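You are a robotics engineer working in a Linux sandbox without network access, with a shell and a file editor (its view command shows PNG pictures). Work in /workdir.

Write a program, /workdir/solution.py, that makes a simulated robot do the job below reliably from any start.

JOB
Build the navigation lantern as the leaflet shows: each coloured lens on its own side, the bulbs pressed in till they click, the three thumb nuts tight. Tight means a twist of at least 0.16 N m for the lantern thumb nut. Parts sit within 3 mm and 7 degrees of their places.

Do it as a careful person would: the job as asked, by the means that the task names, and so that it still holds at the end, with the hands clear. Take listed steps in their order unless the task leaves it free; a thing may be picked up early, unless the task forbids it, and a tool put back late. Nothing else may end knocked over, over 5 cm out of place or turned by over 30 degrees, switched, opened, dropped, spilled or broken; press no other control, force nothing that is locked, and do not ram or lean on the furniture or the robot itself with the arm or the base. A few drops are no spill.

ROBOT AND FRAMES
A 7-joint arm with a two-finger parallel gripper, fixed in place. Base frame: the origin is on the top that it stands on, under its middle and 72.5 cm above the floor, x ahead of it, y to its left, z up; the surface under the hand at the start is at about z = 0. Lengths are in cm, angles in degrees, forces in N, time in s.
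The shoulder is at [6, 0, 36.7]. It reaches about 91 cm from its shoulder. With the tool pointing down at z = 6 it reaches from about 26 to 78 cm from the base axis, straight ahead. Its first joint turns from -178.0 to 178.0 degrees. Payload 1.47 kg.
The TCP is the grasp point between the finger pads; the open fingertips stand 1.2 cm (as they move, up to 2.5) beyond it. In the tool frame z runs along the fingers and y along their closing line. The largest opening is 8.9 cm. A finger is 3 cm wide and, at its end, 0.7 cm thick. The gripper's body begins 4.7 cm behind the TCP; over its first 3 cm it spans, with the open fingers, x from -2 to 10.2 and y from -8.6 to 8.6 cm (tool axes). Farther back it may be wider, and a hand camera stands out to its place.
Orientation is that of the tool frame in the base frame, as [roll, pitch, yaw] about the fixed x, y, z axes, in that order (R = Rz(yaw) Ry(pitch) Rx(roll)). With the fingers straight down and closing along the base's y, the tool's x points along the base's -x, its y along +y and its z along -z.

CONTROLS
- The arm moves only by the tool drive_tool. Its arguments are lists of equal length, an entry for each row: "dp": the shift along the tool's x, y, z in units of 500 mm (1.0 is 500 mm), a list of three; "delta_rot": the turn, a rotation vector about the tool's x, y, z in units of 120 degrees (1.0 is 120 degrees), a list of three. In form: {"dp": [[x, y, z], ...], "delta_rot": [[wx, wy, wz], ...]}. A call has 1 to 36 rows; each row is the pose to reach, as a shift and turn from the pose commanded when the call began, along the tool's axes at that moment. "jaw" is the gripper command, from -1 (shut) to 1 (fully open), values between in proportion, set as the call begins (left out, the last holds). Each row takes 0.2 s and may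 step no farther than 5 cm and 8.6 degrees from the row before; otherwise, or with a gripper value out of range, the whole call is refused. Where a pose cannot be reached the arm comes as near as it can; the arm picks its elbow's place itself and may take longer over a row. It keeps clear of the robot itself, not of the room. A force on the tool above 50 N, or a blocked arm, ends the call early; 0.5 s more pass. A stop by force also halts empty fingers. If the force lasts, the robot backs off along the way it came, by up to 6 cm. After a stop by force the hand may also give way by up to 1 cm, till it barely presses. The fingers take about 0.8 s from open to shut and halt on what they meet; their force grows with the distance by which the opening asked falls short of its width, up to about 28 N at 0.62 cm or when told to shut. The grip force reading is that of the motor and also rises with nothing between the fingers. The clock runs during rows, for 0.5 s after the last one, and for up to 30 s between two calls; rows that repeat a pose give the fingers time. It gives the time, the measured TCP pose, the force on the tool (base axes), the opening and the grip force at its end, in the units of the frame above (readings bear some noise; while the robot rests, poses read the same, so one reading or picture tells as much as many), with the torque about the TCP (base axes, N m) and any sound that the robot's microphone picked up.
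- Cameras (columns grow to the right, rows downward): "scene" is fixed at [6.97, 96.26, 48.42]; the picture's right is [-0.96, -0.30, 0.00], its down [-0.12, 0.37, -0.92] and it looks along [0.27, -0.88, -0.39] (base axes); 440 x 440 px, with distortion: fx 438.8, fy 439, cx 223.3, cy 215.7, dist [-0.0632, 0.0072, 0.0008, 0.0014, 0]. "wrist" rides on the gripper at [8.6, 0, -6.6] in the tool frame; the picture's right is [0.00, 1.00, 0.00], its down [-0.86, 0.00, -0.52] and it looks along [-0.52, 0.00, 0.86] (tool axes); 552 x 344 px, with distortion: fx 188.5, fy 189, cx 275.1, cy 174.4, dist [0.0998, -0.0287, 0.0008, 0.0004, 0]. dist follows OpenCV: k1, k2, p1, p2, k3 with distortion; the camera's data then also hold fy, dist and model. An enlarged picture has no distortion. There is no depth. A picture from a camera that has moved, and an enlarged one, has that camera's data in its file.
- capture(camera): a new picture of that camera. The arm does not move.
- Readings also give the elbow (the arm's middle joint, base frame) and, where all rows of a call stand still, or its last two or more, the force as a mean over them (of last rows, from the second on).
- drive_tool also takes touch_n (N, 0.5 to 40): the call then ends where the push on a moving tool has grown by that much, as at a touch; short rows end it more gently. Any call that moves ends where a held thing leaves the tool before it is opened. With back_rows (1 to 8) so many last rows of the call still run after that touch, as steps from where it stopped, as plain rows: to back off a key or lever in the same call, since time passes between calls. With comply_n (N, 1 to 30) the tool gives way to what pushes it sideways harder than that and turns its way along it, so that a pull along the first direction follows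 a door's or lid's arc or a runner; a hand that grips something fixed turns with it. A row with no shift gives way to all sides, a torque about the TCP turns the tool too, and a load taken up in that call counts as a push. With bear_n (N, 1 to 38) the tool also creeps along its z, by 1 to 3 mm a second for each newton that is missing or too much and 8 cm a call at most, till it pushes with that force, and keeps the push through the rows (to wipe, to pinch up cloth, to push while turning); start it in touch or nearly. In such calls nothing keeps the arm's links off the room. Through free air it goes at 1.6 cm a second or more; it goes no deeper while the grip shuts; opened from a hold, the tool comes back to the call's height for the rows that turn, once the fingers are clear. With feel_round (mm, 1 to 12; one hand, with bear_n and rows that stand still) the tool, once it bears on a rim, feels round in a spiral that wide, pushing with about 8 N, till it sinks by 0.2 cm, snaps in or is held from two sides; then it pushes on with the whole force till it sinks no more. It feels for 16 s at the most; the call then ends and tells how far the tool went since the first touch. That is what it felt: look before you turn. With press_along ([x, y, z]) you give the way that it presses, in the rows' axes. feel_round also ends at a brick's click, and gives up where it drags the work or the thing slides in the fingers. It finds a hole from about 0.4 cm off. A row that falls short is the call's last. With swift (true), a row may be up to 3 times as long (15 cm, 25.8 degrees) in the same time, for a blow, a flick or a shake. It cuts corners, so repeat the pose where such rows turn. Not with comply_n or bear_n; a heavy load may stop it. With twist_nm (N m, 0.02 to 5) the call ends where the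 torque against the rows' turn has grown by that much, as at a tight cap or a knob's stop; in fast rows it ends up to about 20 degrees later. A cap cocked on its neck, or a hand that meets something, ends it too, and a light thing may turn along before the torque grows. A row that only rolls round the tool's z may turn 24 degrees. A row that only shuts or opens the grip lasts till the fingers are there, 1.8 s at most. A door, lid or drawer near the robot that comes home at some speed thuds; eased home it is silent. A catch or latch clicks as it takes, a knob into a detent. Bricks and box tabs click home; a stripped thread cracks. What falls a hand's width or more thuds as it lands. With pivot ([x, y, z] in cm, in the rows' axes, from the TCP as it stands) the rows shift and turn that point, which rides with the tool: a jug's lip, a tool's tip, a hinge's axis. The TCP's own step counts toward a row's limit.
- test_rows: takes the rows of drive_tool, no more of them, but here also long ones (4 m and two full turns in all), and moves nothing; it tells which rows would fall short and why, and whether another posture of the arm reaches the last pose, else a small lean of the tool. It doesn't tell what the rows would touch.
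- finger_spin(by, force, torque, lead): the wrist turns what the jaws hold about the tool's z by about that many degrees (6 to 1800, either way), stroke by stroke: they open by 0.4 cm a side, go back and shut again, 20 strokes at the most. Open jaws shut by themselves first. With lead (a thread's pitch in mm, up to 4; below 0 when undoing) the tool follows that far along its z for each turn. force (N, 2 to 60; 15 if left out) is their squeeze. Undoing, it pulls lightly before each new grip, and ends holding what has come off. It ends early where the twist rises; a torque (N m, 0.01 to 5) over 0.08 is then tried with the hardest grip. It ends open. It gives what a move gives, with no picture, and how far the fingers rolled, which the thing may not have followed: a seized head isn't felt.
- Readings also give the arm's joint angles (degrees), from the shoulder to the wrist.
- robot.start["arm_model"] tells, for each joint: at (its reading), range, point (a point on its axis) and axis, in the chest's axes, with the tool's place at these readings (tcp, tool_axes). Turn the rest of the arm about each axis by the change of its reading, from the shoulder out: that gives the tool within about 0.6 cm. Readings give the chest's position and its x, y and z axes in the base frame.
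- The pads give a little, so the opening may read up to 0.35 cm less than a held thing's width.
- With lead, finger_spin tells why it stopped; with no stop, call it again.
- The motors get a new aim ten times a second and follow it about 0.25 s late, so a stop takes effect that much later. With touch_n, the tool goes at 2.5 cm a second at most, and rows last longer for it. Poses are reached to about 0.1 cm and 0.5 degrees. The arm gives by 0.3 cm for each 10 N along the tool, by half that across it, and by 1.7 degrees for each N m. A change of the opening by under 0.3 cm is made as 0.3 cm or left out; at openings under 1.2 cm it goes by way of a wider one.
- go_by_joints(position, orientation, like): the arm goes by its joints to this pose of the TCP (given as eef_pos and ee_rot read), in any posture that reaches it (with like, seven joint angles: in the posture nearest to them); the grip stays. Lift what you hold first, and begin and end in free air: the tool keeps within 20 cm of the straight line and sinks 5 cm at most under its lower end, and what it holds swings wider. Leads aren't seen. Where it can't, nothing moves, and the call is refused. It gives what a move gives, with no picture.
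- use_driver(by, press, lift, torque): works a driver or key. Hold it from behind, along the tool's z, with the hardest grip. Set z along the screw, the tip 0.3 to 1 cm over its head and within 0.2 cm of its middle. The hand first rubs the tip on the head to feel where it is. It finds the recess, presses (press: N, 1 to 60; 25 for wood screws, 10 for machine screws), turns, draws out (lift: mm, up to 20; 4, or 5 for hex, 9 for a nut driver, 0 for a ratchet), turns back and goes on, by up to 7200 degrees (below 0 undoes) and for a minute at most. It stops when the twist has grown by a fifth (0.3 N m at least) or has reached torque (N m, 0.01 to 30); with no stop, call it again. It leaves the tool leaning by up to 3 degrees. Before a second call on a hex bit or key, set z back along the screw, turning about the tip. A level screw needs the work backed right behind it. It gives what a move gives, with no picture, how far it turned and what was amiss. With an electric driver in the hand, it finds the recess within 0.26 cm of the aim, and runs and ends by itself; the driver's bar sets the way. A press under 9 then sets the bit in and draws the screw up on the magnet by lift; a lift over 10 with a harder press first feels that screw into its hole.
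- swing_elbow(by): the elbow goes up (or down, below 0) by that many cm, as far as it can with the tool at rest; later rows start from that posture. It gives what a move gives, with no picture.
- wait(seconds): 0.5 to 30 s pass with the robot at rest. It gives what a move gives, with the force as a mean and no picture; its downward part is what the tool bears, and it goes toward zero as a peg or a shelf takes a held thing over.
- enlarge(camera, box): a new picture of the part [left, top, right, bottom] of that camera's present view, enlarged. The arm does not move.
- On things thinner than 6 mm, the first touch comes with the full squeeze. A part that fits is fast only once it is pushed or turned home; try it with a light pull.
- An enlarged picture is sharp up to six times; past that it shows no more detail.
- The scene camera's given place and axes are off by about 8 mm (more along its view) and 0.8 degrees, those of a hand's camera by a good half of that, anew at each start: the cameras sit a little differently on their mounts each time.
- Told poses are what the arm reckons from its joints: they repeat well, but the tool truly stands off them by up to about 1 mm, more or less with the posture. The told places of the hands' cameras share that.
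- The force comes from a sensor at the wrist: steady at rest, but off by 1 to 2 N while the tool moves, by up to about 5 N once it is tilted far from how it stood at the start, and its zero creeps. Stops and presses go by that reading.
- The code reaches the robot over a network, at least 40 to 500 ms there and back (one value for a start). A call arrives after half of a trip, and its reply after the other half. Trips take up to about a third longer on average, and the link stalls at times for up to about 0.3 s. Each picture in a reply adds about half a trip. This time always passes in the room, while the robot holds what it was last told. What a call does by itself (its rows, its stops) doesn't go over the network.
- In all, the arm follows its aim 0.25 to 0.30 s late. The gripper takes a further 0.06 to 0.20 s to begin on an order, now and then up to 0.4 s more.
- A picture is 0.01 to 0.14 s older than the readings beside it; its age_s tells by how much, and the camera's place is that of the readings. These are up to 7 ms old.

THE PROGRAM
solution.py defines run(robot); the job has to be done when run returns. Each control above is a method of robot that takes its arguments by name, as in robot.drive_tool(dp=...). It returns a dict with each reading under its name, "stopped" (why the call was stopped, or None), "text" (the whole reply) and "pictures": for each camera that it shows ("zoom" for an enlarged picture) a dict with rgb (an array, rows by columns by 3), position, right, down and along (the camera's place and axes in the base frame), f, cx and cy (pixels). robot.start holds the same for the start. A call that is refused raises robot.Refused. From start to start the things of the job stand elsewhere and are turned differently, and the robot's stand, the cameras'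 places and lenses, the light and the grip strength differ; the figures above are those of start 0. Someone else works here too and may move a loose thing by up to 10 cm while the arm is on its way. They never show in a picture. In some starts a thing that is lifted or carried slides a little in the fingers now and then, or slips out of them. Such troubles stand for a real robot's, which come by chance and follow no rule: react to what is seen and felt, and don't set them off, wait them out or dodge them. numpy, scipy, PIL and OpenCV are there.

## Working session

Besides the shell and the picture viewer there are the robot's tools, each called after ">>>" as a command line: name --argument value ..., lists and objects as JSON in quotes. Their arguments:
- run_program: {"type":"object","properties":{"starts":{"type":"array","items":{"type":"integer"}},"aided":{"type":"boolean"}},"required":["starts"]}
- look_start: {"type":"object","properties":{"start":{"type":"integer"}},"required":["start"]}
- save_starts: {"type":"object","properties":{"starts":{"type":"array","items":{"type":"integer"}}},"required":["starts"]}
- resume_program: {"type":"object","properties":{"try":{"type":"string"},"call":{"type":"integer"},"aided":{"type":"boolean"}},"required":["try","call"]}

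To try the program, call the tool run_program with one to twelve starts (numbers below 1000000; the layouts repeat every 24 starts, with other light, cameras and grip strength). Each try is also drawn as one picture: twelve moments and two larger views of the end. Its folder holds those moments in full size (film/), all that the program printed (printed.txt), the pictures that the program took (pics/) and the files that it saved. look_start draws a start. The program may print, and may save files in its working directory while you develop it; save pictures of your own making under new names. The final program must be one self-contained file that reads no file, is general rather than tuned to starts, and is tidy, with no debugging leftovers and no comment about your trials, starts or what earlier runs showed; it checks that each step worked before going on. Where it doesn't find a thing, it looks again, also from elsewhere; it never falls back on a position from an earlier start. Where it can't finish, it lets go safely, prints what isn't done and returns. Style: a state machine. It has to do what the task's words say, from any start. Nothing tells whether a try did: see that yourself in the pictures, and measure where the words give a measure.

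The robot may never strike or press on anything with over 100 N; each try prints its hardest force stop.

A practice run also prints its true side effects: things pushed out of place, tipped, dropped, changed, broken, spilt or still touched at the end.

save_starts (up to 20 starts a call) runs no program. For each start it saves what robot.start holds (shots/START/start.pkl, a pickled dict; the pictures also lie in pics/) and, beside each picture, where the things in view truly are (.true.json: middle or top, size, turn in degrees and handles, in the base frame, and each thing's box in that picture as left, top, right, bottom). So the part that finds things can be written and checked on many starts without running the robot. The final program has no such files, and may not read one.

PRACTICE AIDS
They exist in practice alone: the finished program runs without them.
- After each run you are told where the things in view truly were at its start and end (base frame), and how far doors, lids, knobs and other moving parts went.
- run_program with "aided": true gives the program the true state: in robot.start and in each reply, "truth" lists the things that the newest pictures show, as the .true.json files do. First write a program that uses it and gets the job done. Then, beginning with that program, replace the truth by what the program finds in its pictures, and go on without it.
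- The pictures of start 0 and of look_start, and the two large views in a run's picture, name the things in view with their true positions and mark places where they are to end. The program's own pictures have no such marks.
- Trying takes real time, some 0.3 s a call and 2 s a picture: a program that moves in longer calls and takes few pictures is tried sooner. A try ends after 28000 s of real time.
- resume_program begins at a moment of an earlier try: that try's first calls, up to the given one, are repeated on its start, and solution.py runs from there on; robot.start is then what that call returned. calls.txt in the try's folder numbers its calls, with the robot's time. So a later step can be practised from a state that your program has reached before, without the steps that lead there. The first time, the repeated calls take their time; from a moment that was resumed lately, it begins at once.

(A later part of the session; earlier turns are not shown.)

View /workdir/runs/045_start129/film.png

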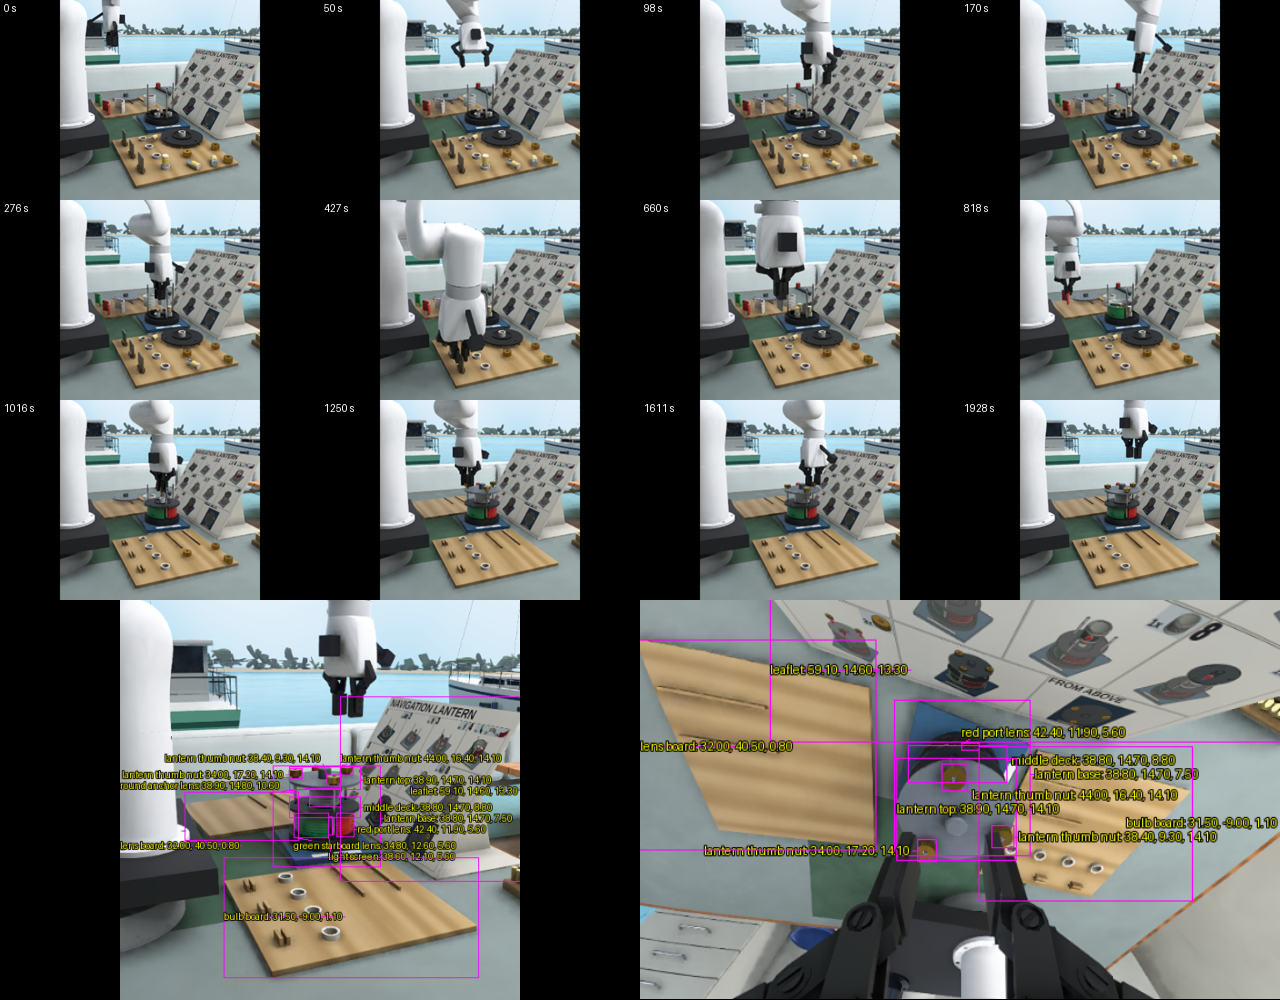

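```bash
cd /workdir && cat dev/mk.sh && dev/mk.sh f && grep -c DEBUG solution.py; wc -l solution.py && python3 -c "import solution; print(solution.run)" && grep -n "open(\|pickle\|truth\|np.load\|imread\|imwrite" solution.py
```

```text
#!/bin/bash
# lib.py always; "d": solution.py with logging; "f": final solution.py
cd /workdir; cat src/[a-z]_*.py dev/debug.py > lib.py
if [ "$1" = d ]; then cp lib.py solution.py; fi
if [ "$1" = f ]; then cat src/[a-z]_*.py | grep -v '# DEBUG$' > solution.py; fi
0
2041 solution.py
<function run at 0x7faacbb984a0>
```

```bash
cd /workdir && sed -n 1,520p solution.py
```

```text
"""Builds the navigation lantern as its leaflet shows.

The wrist camera is calibrated on the lantern's base, and every thing is found by fitting the edges of its known
shape to pictures. A state machine then takes the leaflet's steps in order: find a part, plan a grasp (setting the
part down to grasp it anew where need be), pick it, check it in the fingers, seat it by touch and check it again.

Lengths are in cm and angles in degrees. A pose is a 4 x 4 matrix.
"""
import contextlib
import itertools
import math
from collections import Counter, namedtuple
from enum import Enum

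import cv2
import numpy as np
from numpy.linalg import inv, norm
from scipy.ndimage import gaussian_filter1d
from scipy.spatial import cKDTree
from scipy.spatial.transform import Rotation


class Setback(Exception):
    """A step did not work and may be tried again."""


class Stuck(Exception):
    """The job cannot be finished."""


# ---------------------------------------------------------------------------------------------------------- poses

def rigid(position=(0, 0, 0), turn=(0, 0, 0)):
    """The pose of a position and a rotation vector."""
    pose = np.eye(4)
    pose[:3, :3] = cv2.Rodrigues(np.radians(np.array(turn, float)))[0]
    pose[:3, 3] = position
    return pose


def shift(x=0.0, y=0.0, z=0.0):
    return rigid((x, y, z))


def roll(angle):
    return rigid(turn=(angle, 0, 0))


def pitch(angle):
    return rigid(turn=(0, angle, 0))


def spin(angle):
    return rigid(turn=(0, 0, angle))


def apply(pose, points):
    return np.asarray(points, float) @ pose[:3, :3].T + pose[:3, 3]


def unit(vectors):
    return vectors / (norm(vectors, axis=-1, keepdims=True) + 1e-12)


def polar(radius, angle, z=0.0):
    radius, angle, z = np.broadcast_arrays(radius, np.radians(angle), z)
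    return np.stack([radius * np.cos(angle), radius * np.sin(angle), z], -1)


def bearing(vector):
    return math.degrees(math.atan2(vector[1], vector[0]))


def angle_between(a, b):
    return np.degrees(np.arccos(np.clip(np.sum(unit(a) * unit(b), -1), -1, 1)))


def turn_of(pose):
    return Rotation.from_matrix(pose[:3, :3]).as_rotvec(degrees=True)


def gap(a, b):
    """The distance and the angle between two poses."""
    step = inv(a) @ b
    return norm(step[:3, 3]), norm(turn_of(step))


def line(a, b, step, turn=7.5):
    """Evenly spaced poses after a, up to and including b."""
    distance, angle = gap(a, b)
    count = max(1, math.ceil(distance / step - 1e-6), math.ceil(angle / turn))
    way = inv(a) @ b
    return [a @ rigid(way[:3, 3] * k / count, turn_of(way) * k / count) for k in range(1, count + 1)]


UP = np.array([0.0, 0.0, 1.0])
DOWN = roll(180)


# ------------------------------------------------------------------------------------------------------------ arm

FULL_OPENING, HARDEST_PRESS = 8.89, 47.0
ELBOW_KEEP_OUT = np.array([-6, 24, 60])  # the robot will not take its elbow near this point


def tip_reach(opening):
    """How far the fingertips, which swing on links, stand beyond the TCP."""
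    return math.sqrt(5.5 ** 2 - (opening / 2 - 0.9) ** 2) - 3.0


def hand_boxes(narrow, wide):
    """The hand in the tool frame, its fingers anywhere between two openings: low corners, high corners, margins."""
    near, far = sorted([tip_reach(narrow), tip_reach(wide)])
    inner, outer = narrow / 2, wide / 2
    finger = [(1.5, inner, outer + 0.75, near - 1.3, far, 0.1),
              (1.5, inner, outer + 1.3, near - 4.1, far - 1.3, 0.15),
              (1.5, inner, outer + 2.0, near - 5.4, far - 3.8, 0.3),
              (0.8, inner + 1, min(outer + 3.6, 8.6), -6.0, far - 4.8, 0.3),
              (0.8, inner + 1, min(outer + 5.2, 8.6), -7.5, far - 5.8, 0.3)]
    boxes = [(-x, y0, z0, x, y1, z1, margin) for x, a, b, z0, z1, margin in finger for y0, y1 in ((a, b), (-b, -a))]
    boxes += [(-2.2, -5.3, -5.5, 2.45, 5.3, -4.7, 0.25),
              (-2.45, -5.3, -6.1, 2.8, 5.3, -5.5, 0.2),
              (-2.7, -5.3, -7.0, 3.05, 5.3, -6.1, 0.2),
              (-3.1, -5.3, -8.3, 3.4, 5.3, -7.0, 0.2),
              (-3.75, -5.3, -15.3, 3.75, 5.3, -8.3, 0.4),
              (-5.7, -1.8, -12.0, -3.4, 1.8, -8.2, 0.5),
              (7.2, -1.5, -10.2, 11.0, 1.5, -6.3, 0.6),
              (3.5, -1.5, -13.0, 8.2, 1.5, -9.0, 0.5),
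              (-4.6, -4.6, -30.0, 4.6, 4.6, -15.3, 1.0)]
    boxes = np.array(boxes)
    return boxes[:, :3], boxes[:, 3:6], boxes[:, 6]


class Chain:
    """The arm's kinematics, for many postures at once."""

    def __init__(self, start):
        model, chest = start['arm_model'], np.array(start['chest position'])
        self.at = np.array(model['at'])
        self.axes = unit(np.array(model['axis']))
        self.points = np.array(model['point']) + chest
        self.shoulder = self.points[0]
        self.tool = rigid(np.array(model['tcp']) + chest, turn_of(np.array(model['tool_axes']).T))
        self.low, self.high = np.array(model['range']).T + [[6, 54, 6, 15, 6, 6, 4], [-6, -15, -6, -0.5, -6, -6, -4]]

    def forward(self, joints):
        """The tool's poses, and a point on each joint's axis with its direction."""
        link = np.tile(np.eye(4), (len(joints), 1, 1))
        points, axes = [], []
        for point, axis, angle in zip(self.points, self.axes, np.radians(joints - self.at).T):
            points.append(link[:, :3, :3] @ point + link[:, :3, 3])
            axes.append(link[:, :3, :3] @ axis)
            cross, angle = np.cross(np.eye(3), axis), angle[:, None, None]
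            turn = np.eye(3) + np.sin(angle) * cross + (1 - np.cos(angle)) * cross @ cross
            link[:, :3, :3] = link[:, :3, :3] @ turn
            link[:, :3, 3] = points[-1] - link[:, :3, :3] @ point
        return link @ self.tool, np.stack(points, 1), np.stack(axes, 1)

    def postures(self, poses):
        """Elbow-up joints for the poses, with their strains. Near the shoulder the wrist is swung to one side."""
        poses = np.reshape(poses, (-1, 4, 4))
        guess = self.first_guess(poses)
        joints, strain = self.solve(poses, guess, still=[2])
        near = np.flatnonzero(joints[:, 3] > 174)
        for side in (30, -30, 65, -65) if len(near) else ():
            swung, less = self.solve(poses[near], guess[near] + [0, 0, 0, 0, side, 0, -side], still=[4])
            better = less < strain[near]
            joints[near[better]], strain[near[better]] = swung[better], less[better]
        return joints, strain

    def solve(self, poses, seeds, still=()):
        """The joints next to the seeds that reach the poses, and for each the strain: infinite if out of reach."""
        poses = np.reshape(poses, (-1, 4, 4))
        joints = np.broadcast_to(seeds, (len(poses), 7))
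        for _ in range(20):
            at, points, axes = self.forward(joints)
            twist = Rotation.from_matrix(poses[:, :3, :3] @ at[:, :3, :3].transpose(0, 2, 1)).as_rotvec()
            error = np.concatenate([poses[:, :3, 3] - at[:, :3, 3], 20 * twist], 1)
            if abs(error).max() < 0.01:
                break
            slope = np.concatenate([np.cross(axes, at[:, None, :3, 3] - points), 20 * axes], 2)
            slope[:, list(still)] = 0
            step = np.degrees(slope @ np.linalg.solve(slope.transpose(0, 2, 1) @ slope + np.eye(6), error[..., None]))
            joints = joints + step[..., 0] * np.minimum(1, 25 / (abs(step).max(1) + 1e-9))
        joints = np.array(joints)
        if still:
            joints[:, 6] = (joints[:, 6] + 180) % 360 - 180
        room = np.minimum(joints - self.low, self.high - joints)
        strain = np.clip(1 - room / [20, 22, 20, 9, 20, 20, 25], 0, 1) @ [1, 1.5, 1, 4, 1, 1, 1]
        strain += abs(joints) @ [0, 0, 1, 0, 1, 0, 1] / 400
        strain += np.clip(17 - norm(points[:, 3] - ELBOW_KEEP_OUT, axis=1), 0, 5)
        return joints, np.where((room.min(1) > 0) & (norm(error, axis=1) < 0.1), strain, np.inf)

    def first_guess(self, poses):
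        wrist = poses[:, :3, 3] - 20 * poses[:, :3, 2] - self.shoulder
        stretch = np.clip((norm(wrist[:, :2], axis=1) - 20) / 50, 0, 1)
        joints = np.zeros((len(poses), 7))
        joints[:, 0] = np.degrees(np.arctan2(wrist[:, 1], wrist[:, 0]))
        joints[:, 1], joints[:, 3] = 70 * stretch ** 2 - 10, 170 - 110 * stretch
        joints[:, 5] = 180 - joints[:, 1] - joints[:, 3]
        turn = self.forward(joints)[0][:, :3, :3].transpose(0, 2, 1) @ poses[:, :3, :3]
        joints[:, 6] = np.degrees(np.arctan2(turn[:, 1, 0] - turn[:, 0, 1], turn[:, 0, 0] + turn[:, 1, 1]))
        return joints


class Arm:
    """Drives the robot, and keeps its newest readings and the pose last commanded (the aim)."""

    def __init__(self, robot):
        self.robot = robot
        self.chain = Chain(robot.start)
        self.clicked = False
        self.read(robot.start)
        self.aim = self.pose

    def read(self, reply):
        self.pose = rigid(reply['eef_pos'], Rotation.from_euler('xyz', reply['ee_rot'], True).as_rotvec(True))
        self.joints = np.array(reply['joint angles'])
        self.opening = reply['opening']
        self.force = np.array(reply.get('mean force', reply['ft_force']))
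        self.text, sound = reply['text'], reply.get('heard') or ''
        self.clicked = ('snap' in sound or self.clicked) and 'pop' not in sound
        return reply

    def rows(self, poses, **options):
        steps = [inv(self.aim) @ pose for pose in poses]
        return self.read(self.robot.drive_tool(dp=[list(step[:3, 3] / 50) for step in steps],
                                               delta_rot=[list(turn_of(step) / 120) for step in steps], **options))

    def drive(self, waypoints, step=4.6, **options):
        """Goes through the waypoints in straight lines; False if it ended early."""
        poses = [pose for a, b in zip([self.aim] + waypoints, waypoints) for pose in line(a, b, step)]
        for first in range(0, len(poses), 20):
            part = poses[first:first + 20]
            reply = self.rows(part, **options)
            if reply['stopped'] or 'stopped in row' in self.text or 'out of reach' in self.text:
                self.halt_on([self.aim] + part)
                return False
            self.aim = part[-1]
            if 'snap' in self.text and gap(self.aim, self.pose)[0] > 0.2:
                self.halt_on(part)
                return False
        return True

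    def halt_on(self, poses):
        """After an early end the aim lies on the path, beside the tool."""
        path = [pose for a, b in zip(poses, poses[1:] + poses[-1:]) for pose in [a] + line(a, b, 0.03)]
        nearest = min(path, key=lambda pose: norm(pose[:3, 3] - self.pose[:3, 3]))
        distance, angle = gap(nearest, self.pose)
        self.aim = nearest if distance < 0.25 and angle < 1.5 else self.pose

    def settle(self, pose, joints):
        """Takes a pose by the joints, which makes the aim exact and undoes any drift of the elbow."""
        try:
            self.read(self.robot.go_by_joints(
                position=list(pose[:3, 3]), like=list(joints),
                orientation=list(Rotation.from_matrix(pose[:3, :3]).as_euler('xyz', True))))
        except self.robot.Refused:
            return False
        self.aim = pose if gap(pose, self.pose)[0] < 0.3 else self.pose
        return True

    def sweep(self, joints):
        """Goes through the postures by the joints: at once if the robot will, else half by half."""
        half = len(joints) // 2
        return self.settle(self.chain.forward(joints[-1:])[0][0], joints[-1]) or (
            half > 1 and self.sweep(joints[:half + 1]) and self.sweep(joints[half:]))

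    def press(self, depth):
        """Pushes straight down, ever harder and giving way sideways, till something clicks."""
        lowest = self.aim[2, 3] - depth
        while not self.clicked and self.force[2] < HARDEST_PRESS - 2 and self.aim[2, 3] > lowest:
            step = np.clip((HARDEST_PRESS - self.force[2]) / 100, 0.04, 0.2)
            if not self.drive([shift(*0.01 * self.force[:2] * (self.force[2] > 5), -step) @ self.aim]):
                break

    def jaw(self, opening):
        self.rows([self.aim], jaw=float(np.clip(2 * opening / FULL_OPENING - 1, -1, 1)))

    def rest(self):
        self.read(self.robot.wait(seconds=0.5))

    def screw(self, angle, torque):
        """Turns the nut between the fingers clockwise: how far they rolled, and whether it took the torque."""
        reply = self.read(self.robot.finger_spin(by=float(angle), torque=torque, lead=THREAD_PITCH * 10))
        self.aim = self.pose
        return reply['fingers rolled'], 'rose to the torque' in self.text


# --------------------------------------------------------------------------------------------------------- shapes

# A tint weighs the logarithms of red, green and blue so that it is higher on a thing than beside it. Its steps
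# depend neither on the exposure nor on the colour cast.
WHITE, DARK, RED, GREEN = (0, 0, 1), (-0.3, -0.4, -0.3), (0.6, -0.6, 0), (-0.6, 0.6, 0)
BRASS, YELLOW, BLUE, WOOD = (0.3, 0.4, -1), (0, 1, -1), (-1, 0, 1), (1, 0, -1)
LIGHT, ANY = (0.5, 0.5, 0), (0, 0, 0)

BOARD_TOP, CUP_TOP, PLATE_TOP, FLOOR_TOP, SOCKET_TOP = 0.9, 1.7, 1.2, 3.4, 4.6
DECK_SEAT, TOP_SEAT, NUT_SEAT, ROD_TOP = 7.9, 12.9, 13.4, 15.0
ROD_RADIUS, SOCKET_RADIUS, SCREEN_RADIUS, THREAD_PITCH = 5.4, 2.8, 2.76, 0.1
RODS = (0.0, 112.5, -112.5)
PORT, STERN, STARBOARD = 56.25, 180.0, -56.25
HOLDERS = [(-11.0, y) for y in (-7.5, 0.5, 8.5)]
CUPS = [(-5.0, y) for y in (-8.5, -2.5, 3.5, 9.5)]


def spread(a, b, spacing):
    return np.linspace(a, b, max(2, math.ceil(abs(b - a) / spacing) + 1))


def block(xs, ys, zs, spacing=0.4):
    """Points on the faces of a box."""
    grid = np.stack(np.meshgrid(*[spread(*span, spacing) for span in (xs, ys, zs)], indexing='ij'), -1)
    outside = np.ones(grid.shape[:3], bool)
    outside[1:-1, 1:-1, 1:-1] = False
    return grid[outside]


def tube(inner, outer, low, high, half=180.0, at=(0, 0), spacing=0.4):
    """Points on the faces of a tube, or of its sector within half degrees of the x axis."""
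    rings = [polar(r, spread(-half, half, math.degrees(spacing / max(r, 0.2))), z)
             for r in spread(inner, outer, spacing) for z in spread(low, high, spacing)
             if r in (inner, outer) or z in (low, high)]
    return np.concatenate(rings) + [at[0], at[1], 0]


def edge(points, face, side, tint, marking):
    """Rows that describe an edge: point, the normals of the two faces that meet there, tint, and a flag.

    A marking shows whenever its first face is in view; any other edge shows only as part of the outline.
    """
    return np.hstack([points, *[np.broadcast_to(v, points.shape) for v in (face, side, tint)],
                      np.full((len(points), 1), float(marking))])


def around(radius, half=180.0):
    count = int(np.clip(radius * half / 8, 24, 60))
    return (np.arange(count) + 0.5) / count * 2 * half - half


def rim(radius, z, tint, face=1, side=1, marking=False, half=180.0, at=(0, 0)):
    """A round edge between a flat face (1 up, -1 down) and a curved one (1 outward, -1 inward)."""
    angles = around(radius, half)
    return edge(polar(radius, angles, z) + [at[0], at[1], 0], face * UP, side * polar(1, angles), tint, marking)


def flank(radius, heights, tint, half=180.0, at=(0, 0)):
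    """The lines along a cylinder, two of which are its outline from any side."""
    angles = np.arange(-half + 5, half, 10)
    return np.concatenate([edge(polar(radius, angles, z) + [at[0], at[1], 0], polar(1, angles - 5),
                                polar(1, angles + 5), tint, False) for z in heights])


def band(radius, z, side, tint):
    """The border of a stripe round a cylinder."""
    angles = around(radius)
    return edge(polar(radius, angles, z), polar(1, angles), side * UP, tint, True)


def straight(a, b, face, side, tint, marking=False, count=12):
    return edge(np.linspace(a, b, count + 2)[1:-1], face, side, tint, marking)


def rectangle(xs, ys, z, tint, face=1, marking=False, counts=(12, 12)):
    """The four edges of a level face."""
    return np.concatenate(
        [straight((xs[0], y, z), (xs[1], y, z), face * UP, (0, s, 0), tint, marking, counts[0])
         for y, s in zip(ys, (-1, 1))] +
        [straight((x, ys[0], z), (x, ys[1], z), face * UP, (s, 0, 0), tint, marking, counts[1])
         for x, s in zip(xs, (-1, 1))])


def ring_face(inner, outer, z, tint, face=1, half=180.0, at=(0, 0)):
    return np.concatenate([rim(outer, z, tint, face, 1, True, half, at), rim(inner, z, tint, face, -1, True, half, at)])


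def brick(xs, ys, zs, tint):
    """The twelve edges of a box."""
    return np.concatenate([rectangle(xs, ys, z, tint, face, counts=(12, 3)) for z, face in zip(zs, (-1, 1))] +
                          [straight((x, y, zs[0]), (x, y, zs[1]), (s, 0, 0), (0, t, 0), tint)
                           for x, s in zip(xs, (-1, 1)) for y, t in zip(ys, (-1, 1))])


# A paint bounds a picture's tones in neutral light. Its patch has a size, a height over the table, and a least weight.
Paint = namedtuple('Paint', 'low high size height least', defaults=(0.06,))
# A grip: a point between the pads, their closing line, the width there, how far the tips should pass the point,
# a cost that ranks it, by how much the width may shrink as a part taken askew turns in the fingers, and how far
# from the pads' middle the point may be.
Grip = namedtuple('Grip', 'point closing width depth cost play aside', defaults=(0.0, 0.0, 1.05))
SHALLOW = -0.05  # the depth of a grip for which the tips feel their way down to what the part lies on


class Shape:
    """A kind of thing. Its own z is up, and zero at its foot.

    It has points on its surface, edges and a paint to find it by, the ways it may lie (rests), the ways to grip it,
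    and the turns that leave it alike. A round shape is alike in any turn about its z; a slab is a flat top.
    """

    def __init__(self, name, solids, edges, paint, rests=(), grips=(), alike=(), round_=False, slab=None):
        self.name, self.paint, self.grips, self.round, self.slab = name, paint, list(grips), round_, slab
        self.cloud, self.edges = np.concatenate(solids), np.concatenate(edges)
        self.middle = (self.cloud.min(0) + self.cloud.max(0)) / 2
        self.radius = norm(self.cloud - self.middle, axis=1).max()
        self.rests = [np.eye(4)] + list(rests)
        self.alike = [shift(*self.middle) @ turn @ shift(*-self.middle) for turn in [np.eye(4), *alike]]

    def lying(self, turn, spot):
        """The pose in which it is so turned and touches the level of the spot, its middle right over the spot."""
        foot = 0.0 if self.slab else apply(turn, self.cloud)[:, 2].min()
        return shift(*(spot - apply(turn, self.middle) * [1, 1, 0] - foot * UP)) @ turn

    def standard(self, pose):
        """Of the poses that look like this one the most upright, made quite upright if it nearly is."""
        pose = max((pose @ turn for turn in self.alike), key=lambda other: other[2, 2])
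        axis, middle = pose[:3, 2], apply(pose, self.middle)
        tilt = angle_between(axis, UP)
        if tilt < math.degrees(0.12 / self.radius):
            turn = spin(bearing(pose[:3, 0]))
        elif self.round:
            turn = spin(bearing(axis)) @ pitch(tilt)
        else:
            return pose
        return shift(*middle) @ turn @ shift(*-self.middle)


def across(z, width, depth, cost=0.0):
    """Grips across the z axis from all sides."""
    return [Grip(z * UP, polar(1, angle), width, depth, cost) for angle in range(0, 180, 15)]


def sector_lens(name, half, tint, paint, markings=()):
    """A curved lens. Its ribbed outside and its ends mirror the room, so only the other edges keep their tint."""
    edges = list(markings) + [flank(5.6, spread(0.5, 4.0, 0.5), ANY, half)]
    edges += [rim(r, z, colour, face, side, half=half - 1) for r, side, colour in ((5.2, -1, tint), (5.6, 1, ANY))
              for z, face in ((0, -1), (4.5, 1))]
    for end in (-half, half):
        outward, along = polar(1, end), polar(1, end + math.copysign(90, end))
        edges += [straight(polar(5.2, end, z), polar(5.6, end, z), face * UP, along, colour, marking, count)
                  for z, face in ((0, -1), (4.5, 1)) for colour, marking, count in ((tint, False, 3), (ANY, True, 6))]
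        edges += [straight(polar(r, end), polar(r, end, 4.5), side * outward, along, ANY)
                  for r, side in ((5.2, -1), (5.6, 1))]
        edges.append(straight(polar(5.6, end), polar(5.6, end, 4.5), along + 0.3 * outward, outward, ANY, True))
    grips = [Grip(polar(5.28, angle, 3.9), polar(1, angle), 0.64, 0.9, abs(angle) / 25, aside=0)
             for angle in range(-45, 46, 5) if abs(angle) < half - 12]
    corner = polar(5.6, half, 3.2)
    if 2 * corner[1] < FULL_OPENING - 0.5:
        grips.append(Grip(corner * [1, 0, 1], polar(1, 90), 2 * corner[1], 1.0, 3.0))
    return Shape(name, [tube(5.2, 5.6, 0, 4.5, half)], edges, paint, [pitch(90), pitch(-90)], grips, [roll(180)])


def disc(name, tint, solids, edges, paint, grips):
    holes = [rim(0.36, 0.5, ANY, 1, -1, True, at=polar(ROD_RADIUS, angle)) for angle in RODS]
    return Shape(name, [tube(0, 6.6, 0, 0.5)] + solids, [rim(6.6, 0.5, tint), rim(6.6, 0, tint, -1)] + holes + edges,
                 paint, grips=grips)


def board(name, rails, solids, edges):
    border = block((-14, 14), (-13, 13), (BOARD_TOP, BOARD_TOP))
    return Shape(name, [border[(abs(border[:, :2]) > [13.9, 12.9]).any(1)]] + solids +
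                 [block((x - 0.2, x + 0.2), (-0.2, 11.8), (1.2, 1.6)) for x in rails],
                 [rectangle((-14, 14), (-13, 13), z, WOOD, face, counts=(24, 24))
                  for z, face in ((BOARD_TOP, 1), (0.1, -1))] + edges,
                 Paint((0.1, 0.24, 4.8), (0.26, 0.45, 5.5), 16, 1), slab=(14, 13, BOARD_TOP))


def lantern_base():
    sockets = [polar(SOCKET_RADIUS, angle) for angle in (PORT, STERN, STARBOARD)]
    rods = [polar(ROD_RADIUS, angle) for angle in RODS]
    border = block((-8.5, 8.5), (-8, 8), (PLATE_TOP, PLATE_TOP))
    solids = [border[(abs(border[:, :2]) > [8.4, 7.9]).any(1)], tube(0, 6.5, 3.0, FLOOR_TOP, spacing=0.5),
              tube(6.4, 6.5, 1.6, 3.0), tube(4.85, 5.95, 3.9, 4.0), tube(0, 0.8, 4.1, 4.2)]
    solids += [tube(0.8, 1.13, 3.8, SOCKET_TOP, at=at) for at in sockets]
    solids += [tube(0.3, 0.3, 4.0, ROD_TOP, at=at, spacing=0.3) for at in rods]
    solids += [apply(spin(angle), block((2.85, 4.25), (-0.5, 0.5), (4.2, 5.0))) for angle in RODS]
    rings = [ring_face(0.775, 1.125, SOCKET_TOP, WHITE, at=at) for at in sockets]
    plate = [rectangle((7.0, 8.35), (-4.55, 4.55), PLATE_TOP, (0.6, 0, 0), marking=True, counts=(4, 16)),
             rectangle((-8.5, 8.5), (-8, 8), PLATE_TOP + 0.05, BLUE, counts=(24, 24)),
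             rectangle((-8.5, 8.5), (-8, 8), 0.25, BLUE, -1, counts=(24, 24))]
    blue = Paint((-0.55, -0.36, 4.2), (-0.26, -0.16, 5.1), 13, 1.2)
    slab = (8.5, 8, PLATE_TOP)
    return (Shape('lantern base', solids, rings + plate, blue, slab=slab),
            Shape('sockets', solids, rings, WHITE_PAINT), Shape('plate', solids, plate, blue, slab=slab))


def leaflet():
    """A sloping sheet, known by its border and its dark pictures."""
    pictures = [(y, x) for x in (21.3, 12.8, 4.3) for y in (15.2, 5.1, -5.0, -15.0)][:9] + [(2.6, 5.0)]
    edges = np.concatenate([rectangle((0, 29.7), (-21, 21), 0, ANY, marking=True),
                            rectangle((1.2, 7.8), (-15.8, -9.4), 0, DARK, marking=True)] +
                           [rim(2.3, 0, DARK, marking=True, at=(x, y))[::2] for y, x in pictures])
    slope = shift(z=0.4) @ pitch(-60)
    edges[:, :9] = np.hstack([apply(slope, edges[:, :3]), apply(pitch(-60), edges[:, 3:6]),
                              apply(pitch(-60), edges[:, 6:9])])
    return Shape('leaflet', [apply(slope, block((-0.4, 29.7), (-21, 21), (0, 0), 0.7))], [edges],
                 Paint((-0.04, -0.01, 4.9), (0.05, 0.09, 5.45), 16, 12))


WHITE_PAINT = Paint((-0.035, -0.04, 5.33), (0.07, 0.12, 6), 3, 4, 0.035)
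BASE, SOCKETS, PLATE = lantern_base()
LEAFLET = leaflet()
LENS_BOARD = board('lens board', (3.0, 9.0), [], [])
PARTS_BOARD = board(
    'parts board', (3.85, 9.85),
    [tube(0.81, 1.17, 1.3, CUP_TOP, at=at) for at in CUPS] +
    [block((x + s * 0.3, x + s * 0.68), (y - 1.2, y + 1.2), (1.3, 2.2)) for x, y in HOLDERS for s in (-1, 1)],
    [ring_face(0.81, 1.17, CUP_TOP, WHITE, at=at) for at in CUPS])
CUP_RINGS = Shape('cups', [PARTS_BOARD.cloud], [PARTS_BOARD.edges[PARTS_BOARD.edges[:, 12] > 0]], WHITE_PAINT)
BRUSH = Shape(
    'brush', [block((-8.3, 8.3), (-3.1, 3.1), (0, 2), 0.6), block((-7.7, 7.7), (-2.5, 2.5), (2, 4.6), 0.6)],
    [rim(0.47, 4.4, LIGHT, marking=True, at=(1.19 * i, 1.25 * (j - 1.5)))[(i + j) % 4::4]
     for i in range(-6, 7) for j in range(4)], Paint((-0.08, 0.12, 4.9), (0.08, 1.5, 6), 7, 4.4))
BULB = Shape(
    'bulb', [tube(0, 0.7, 0, 1.6), tube(0, 0.8, 1.6, 3.6)],
    [band(0.81, z + s * 0.15, s, YELLOW) for z in (2.05, 2.6, 3.15) for s in (-1, 1)] +
    [flank(0.81, (2.0, 2.1, 2.55, 2.65, 3.1, 3.2), ANY), flank(0.8, (1.75, 2.33, 2.88, 3.42), WHITE),
     flank(0.7, (0.25, 0.6, 0.95, 1.3), ANY), band(0.8, 1.6, -1, ANY),
     rim(0.78, 3.56, WHITE), rim(0.68, 0.02, ANY, -1)],
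    Paint((-0.08, 0.2, 5.1), (0.085, 2, 6), 1, 2), [pitch(a) for a in (90, 70, 110, 180)],
    across(2.6, 1.6, 0.6) + [Grip(1.8 * UP, UP, 3.6, 0.55, 1.0)], round_=True)
```

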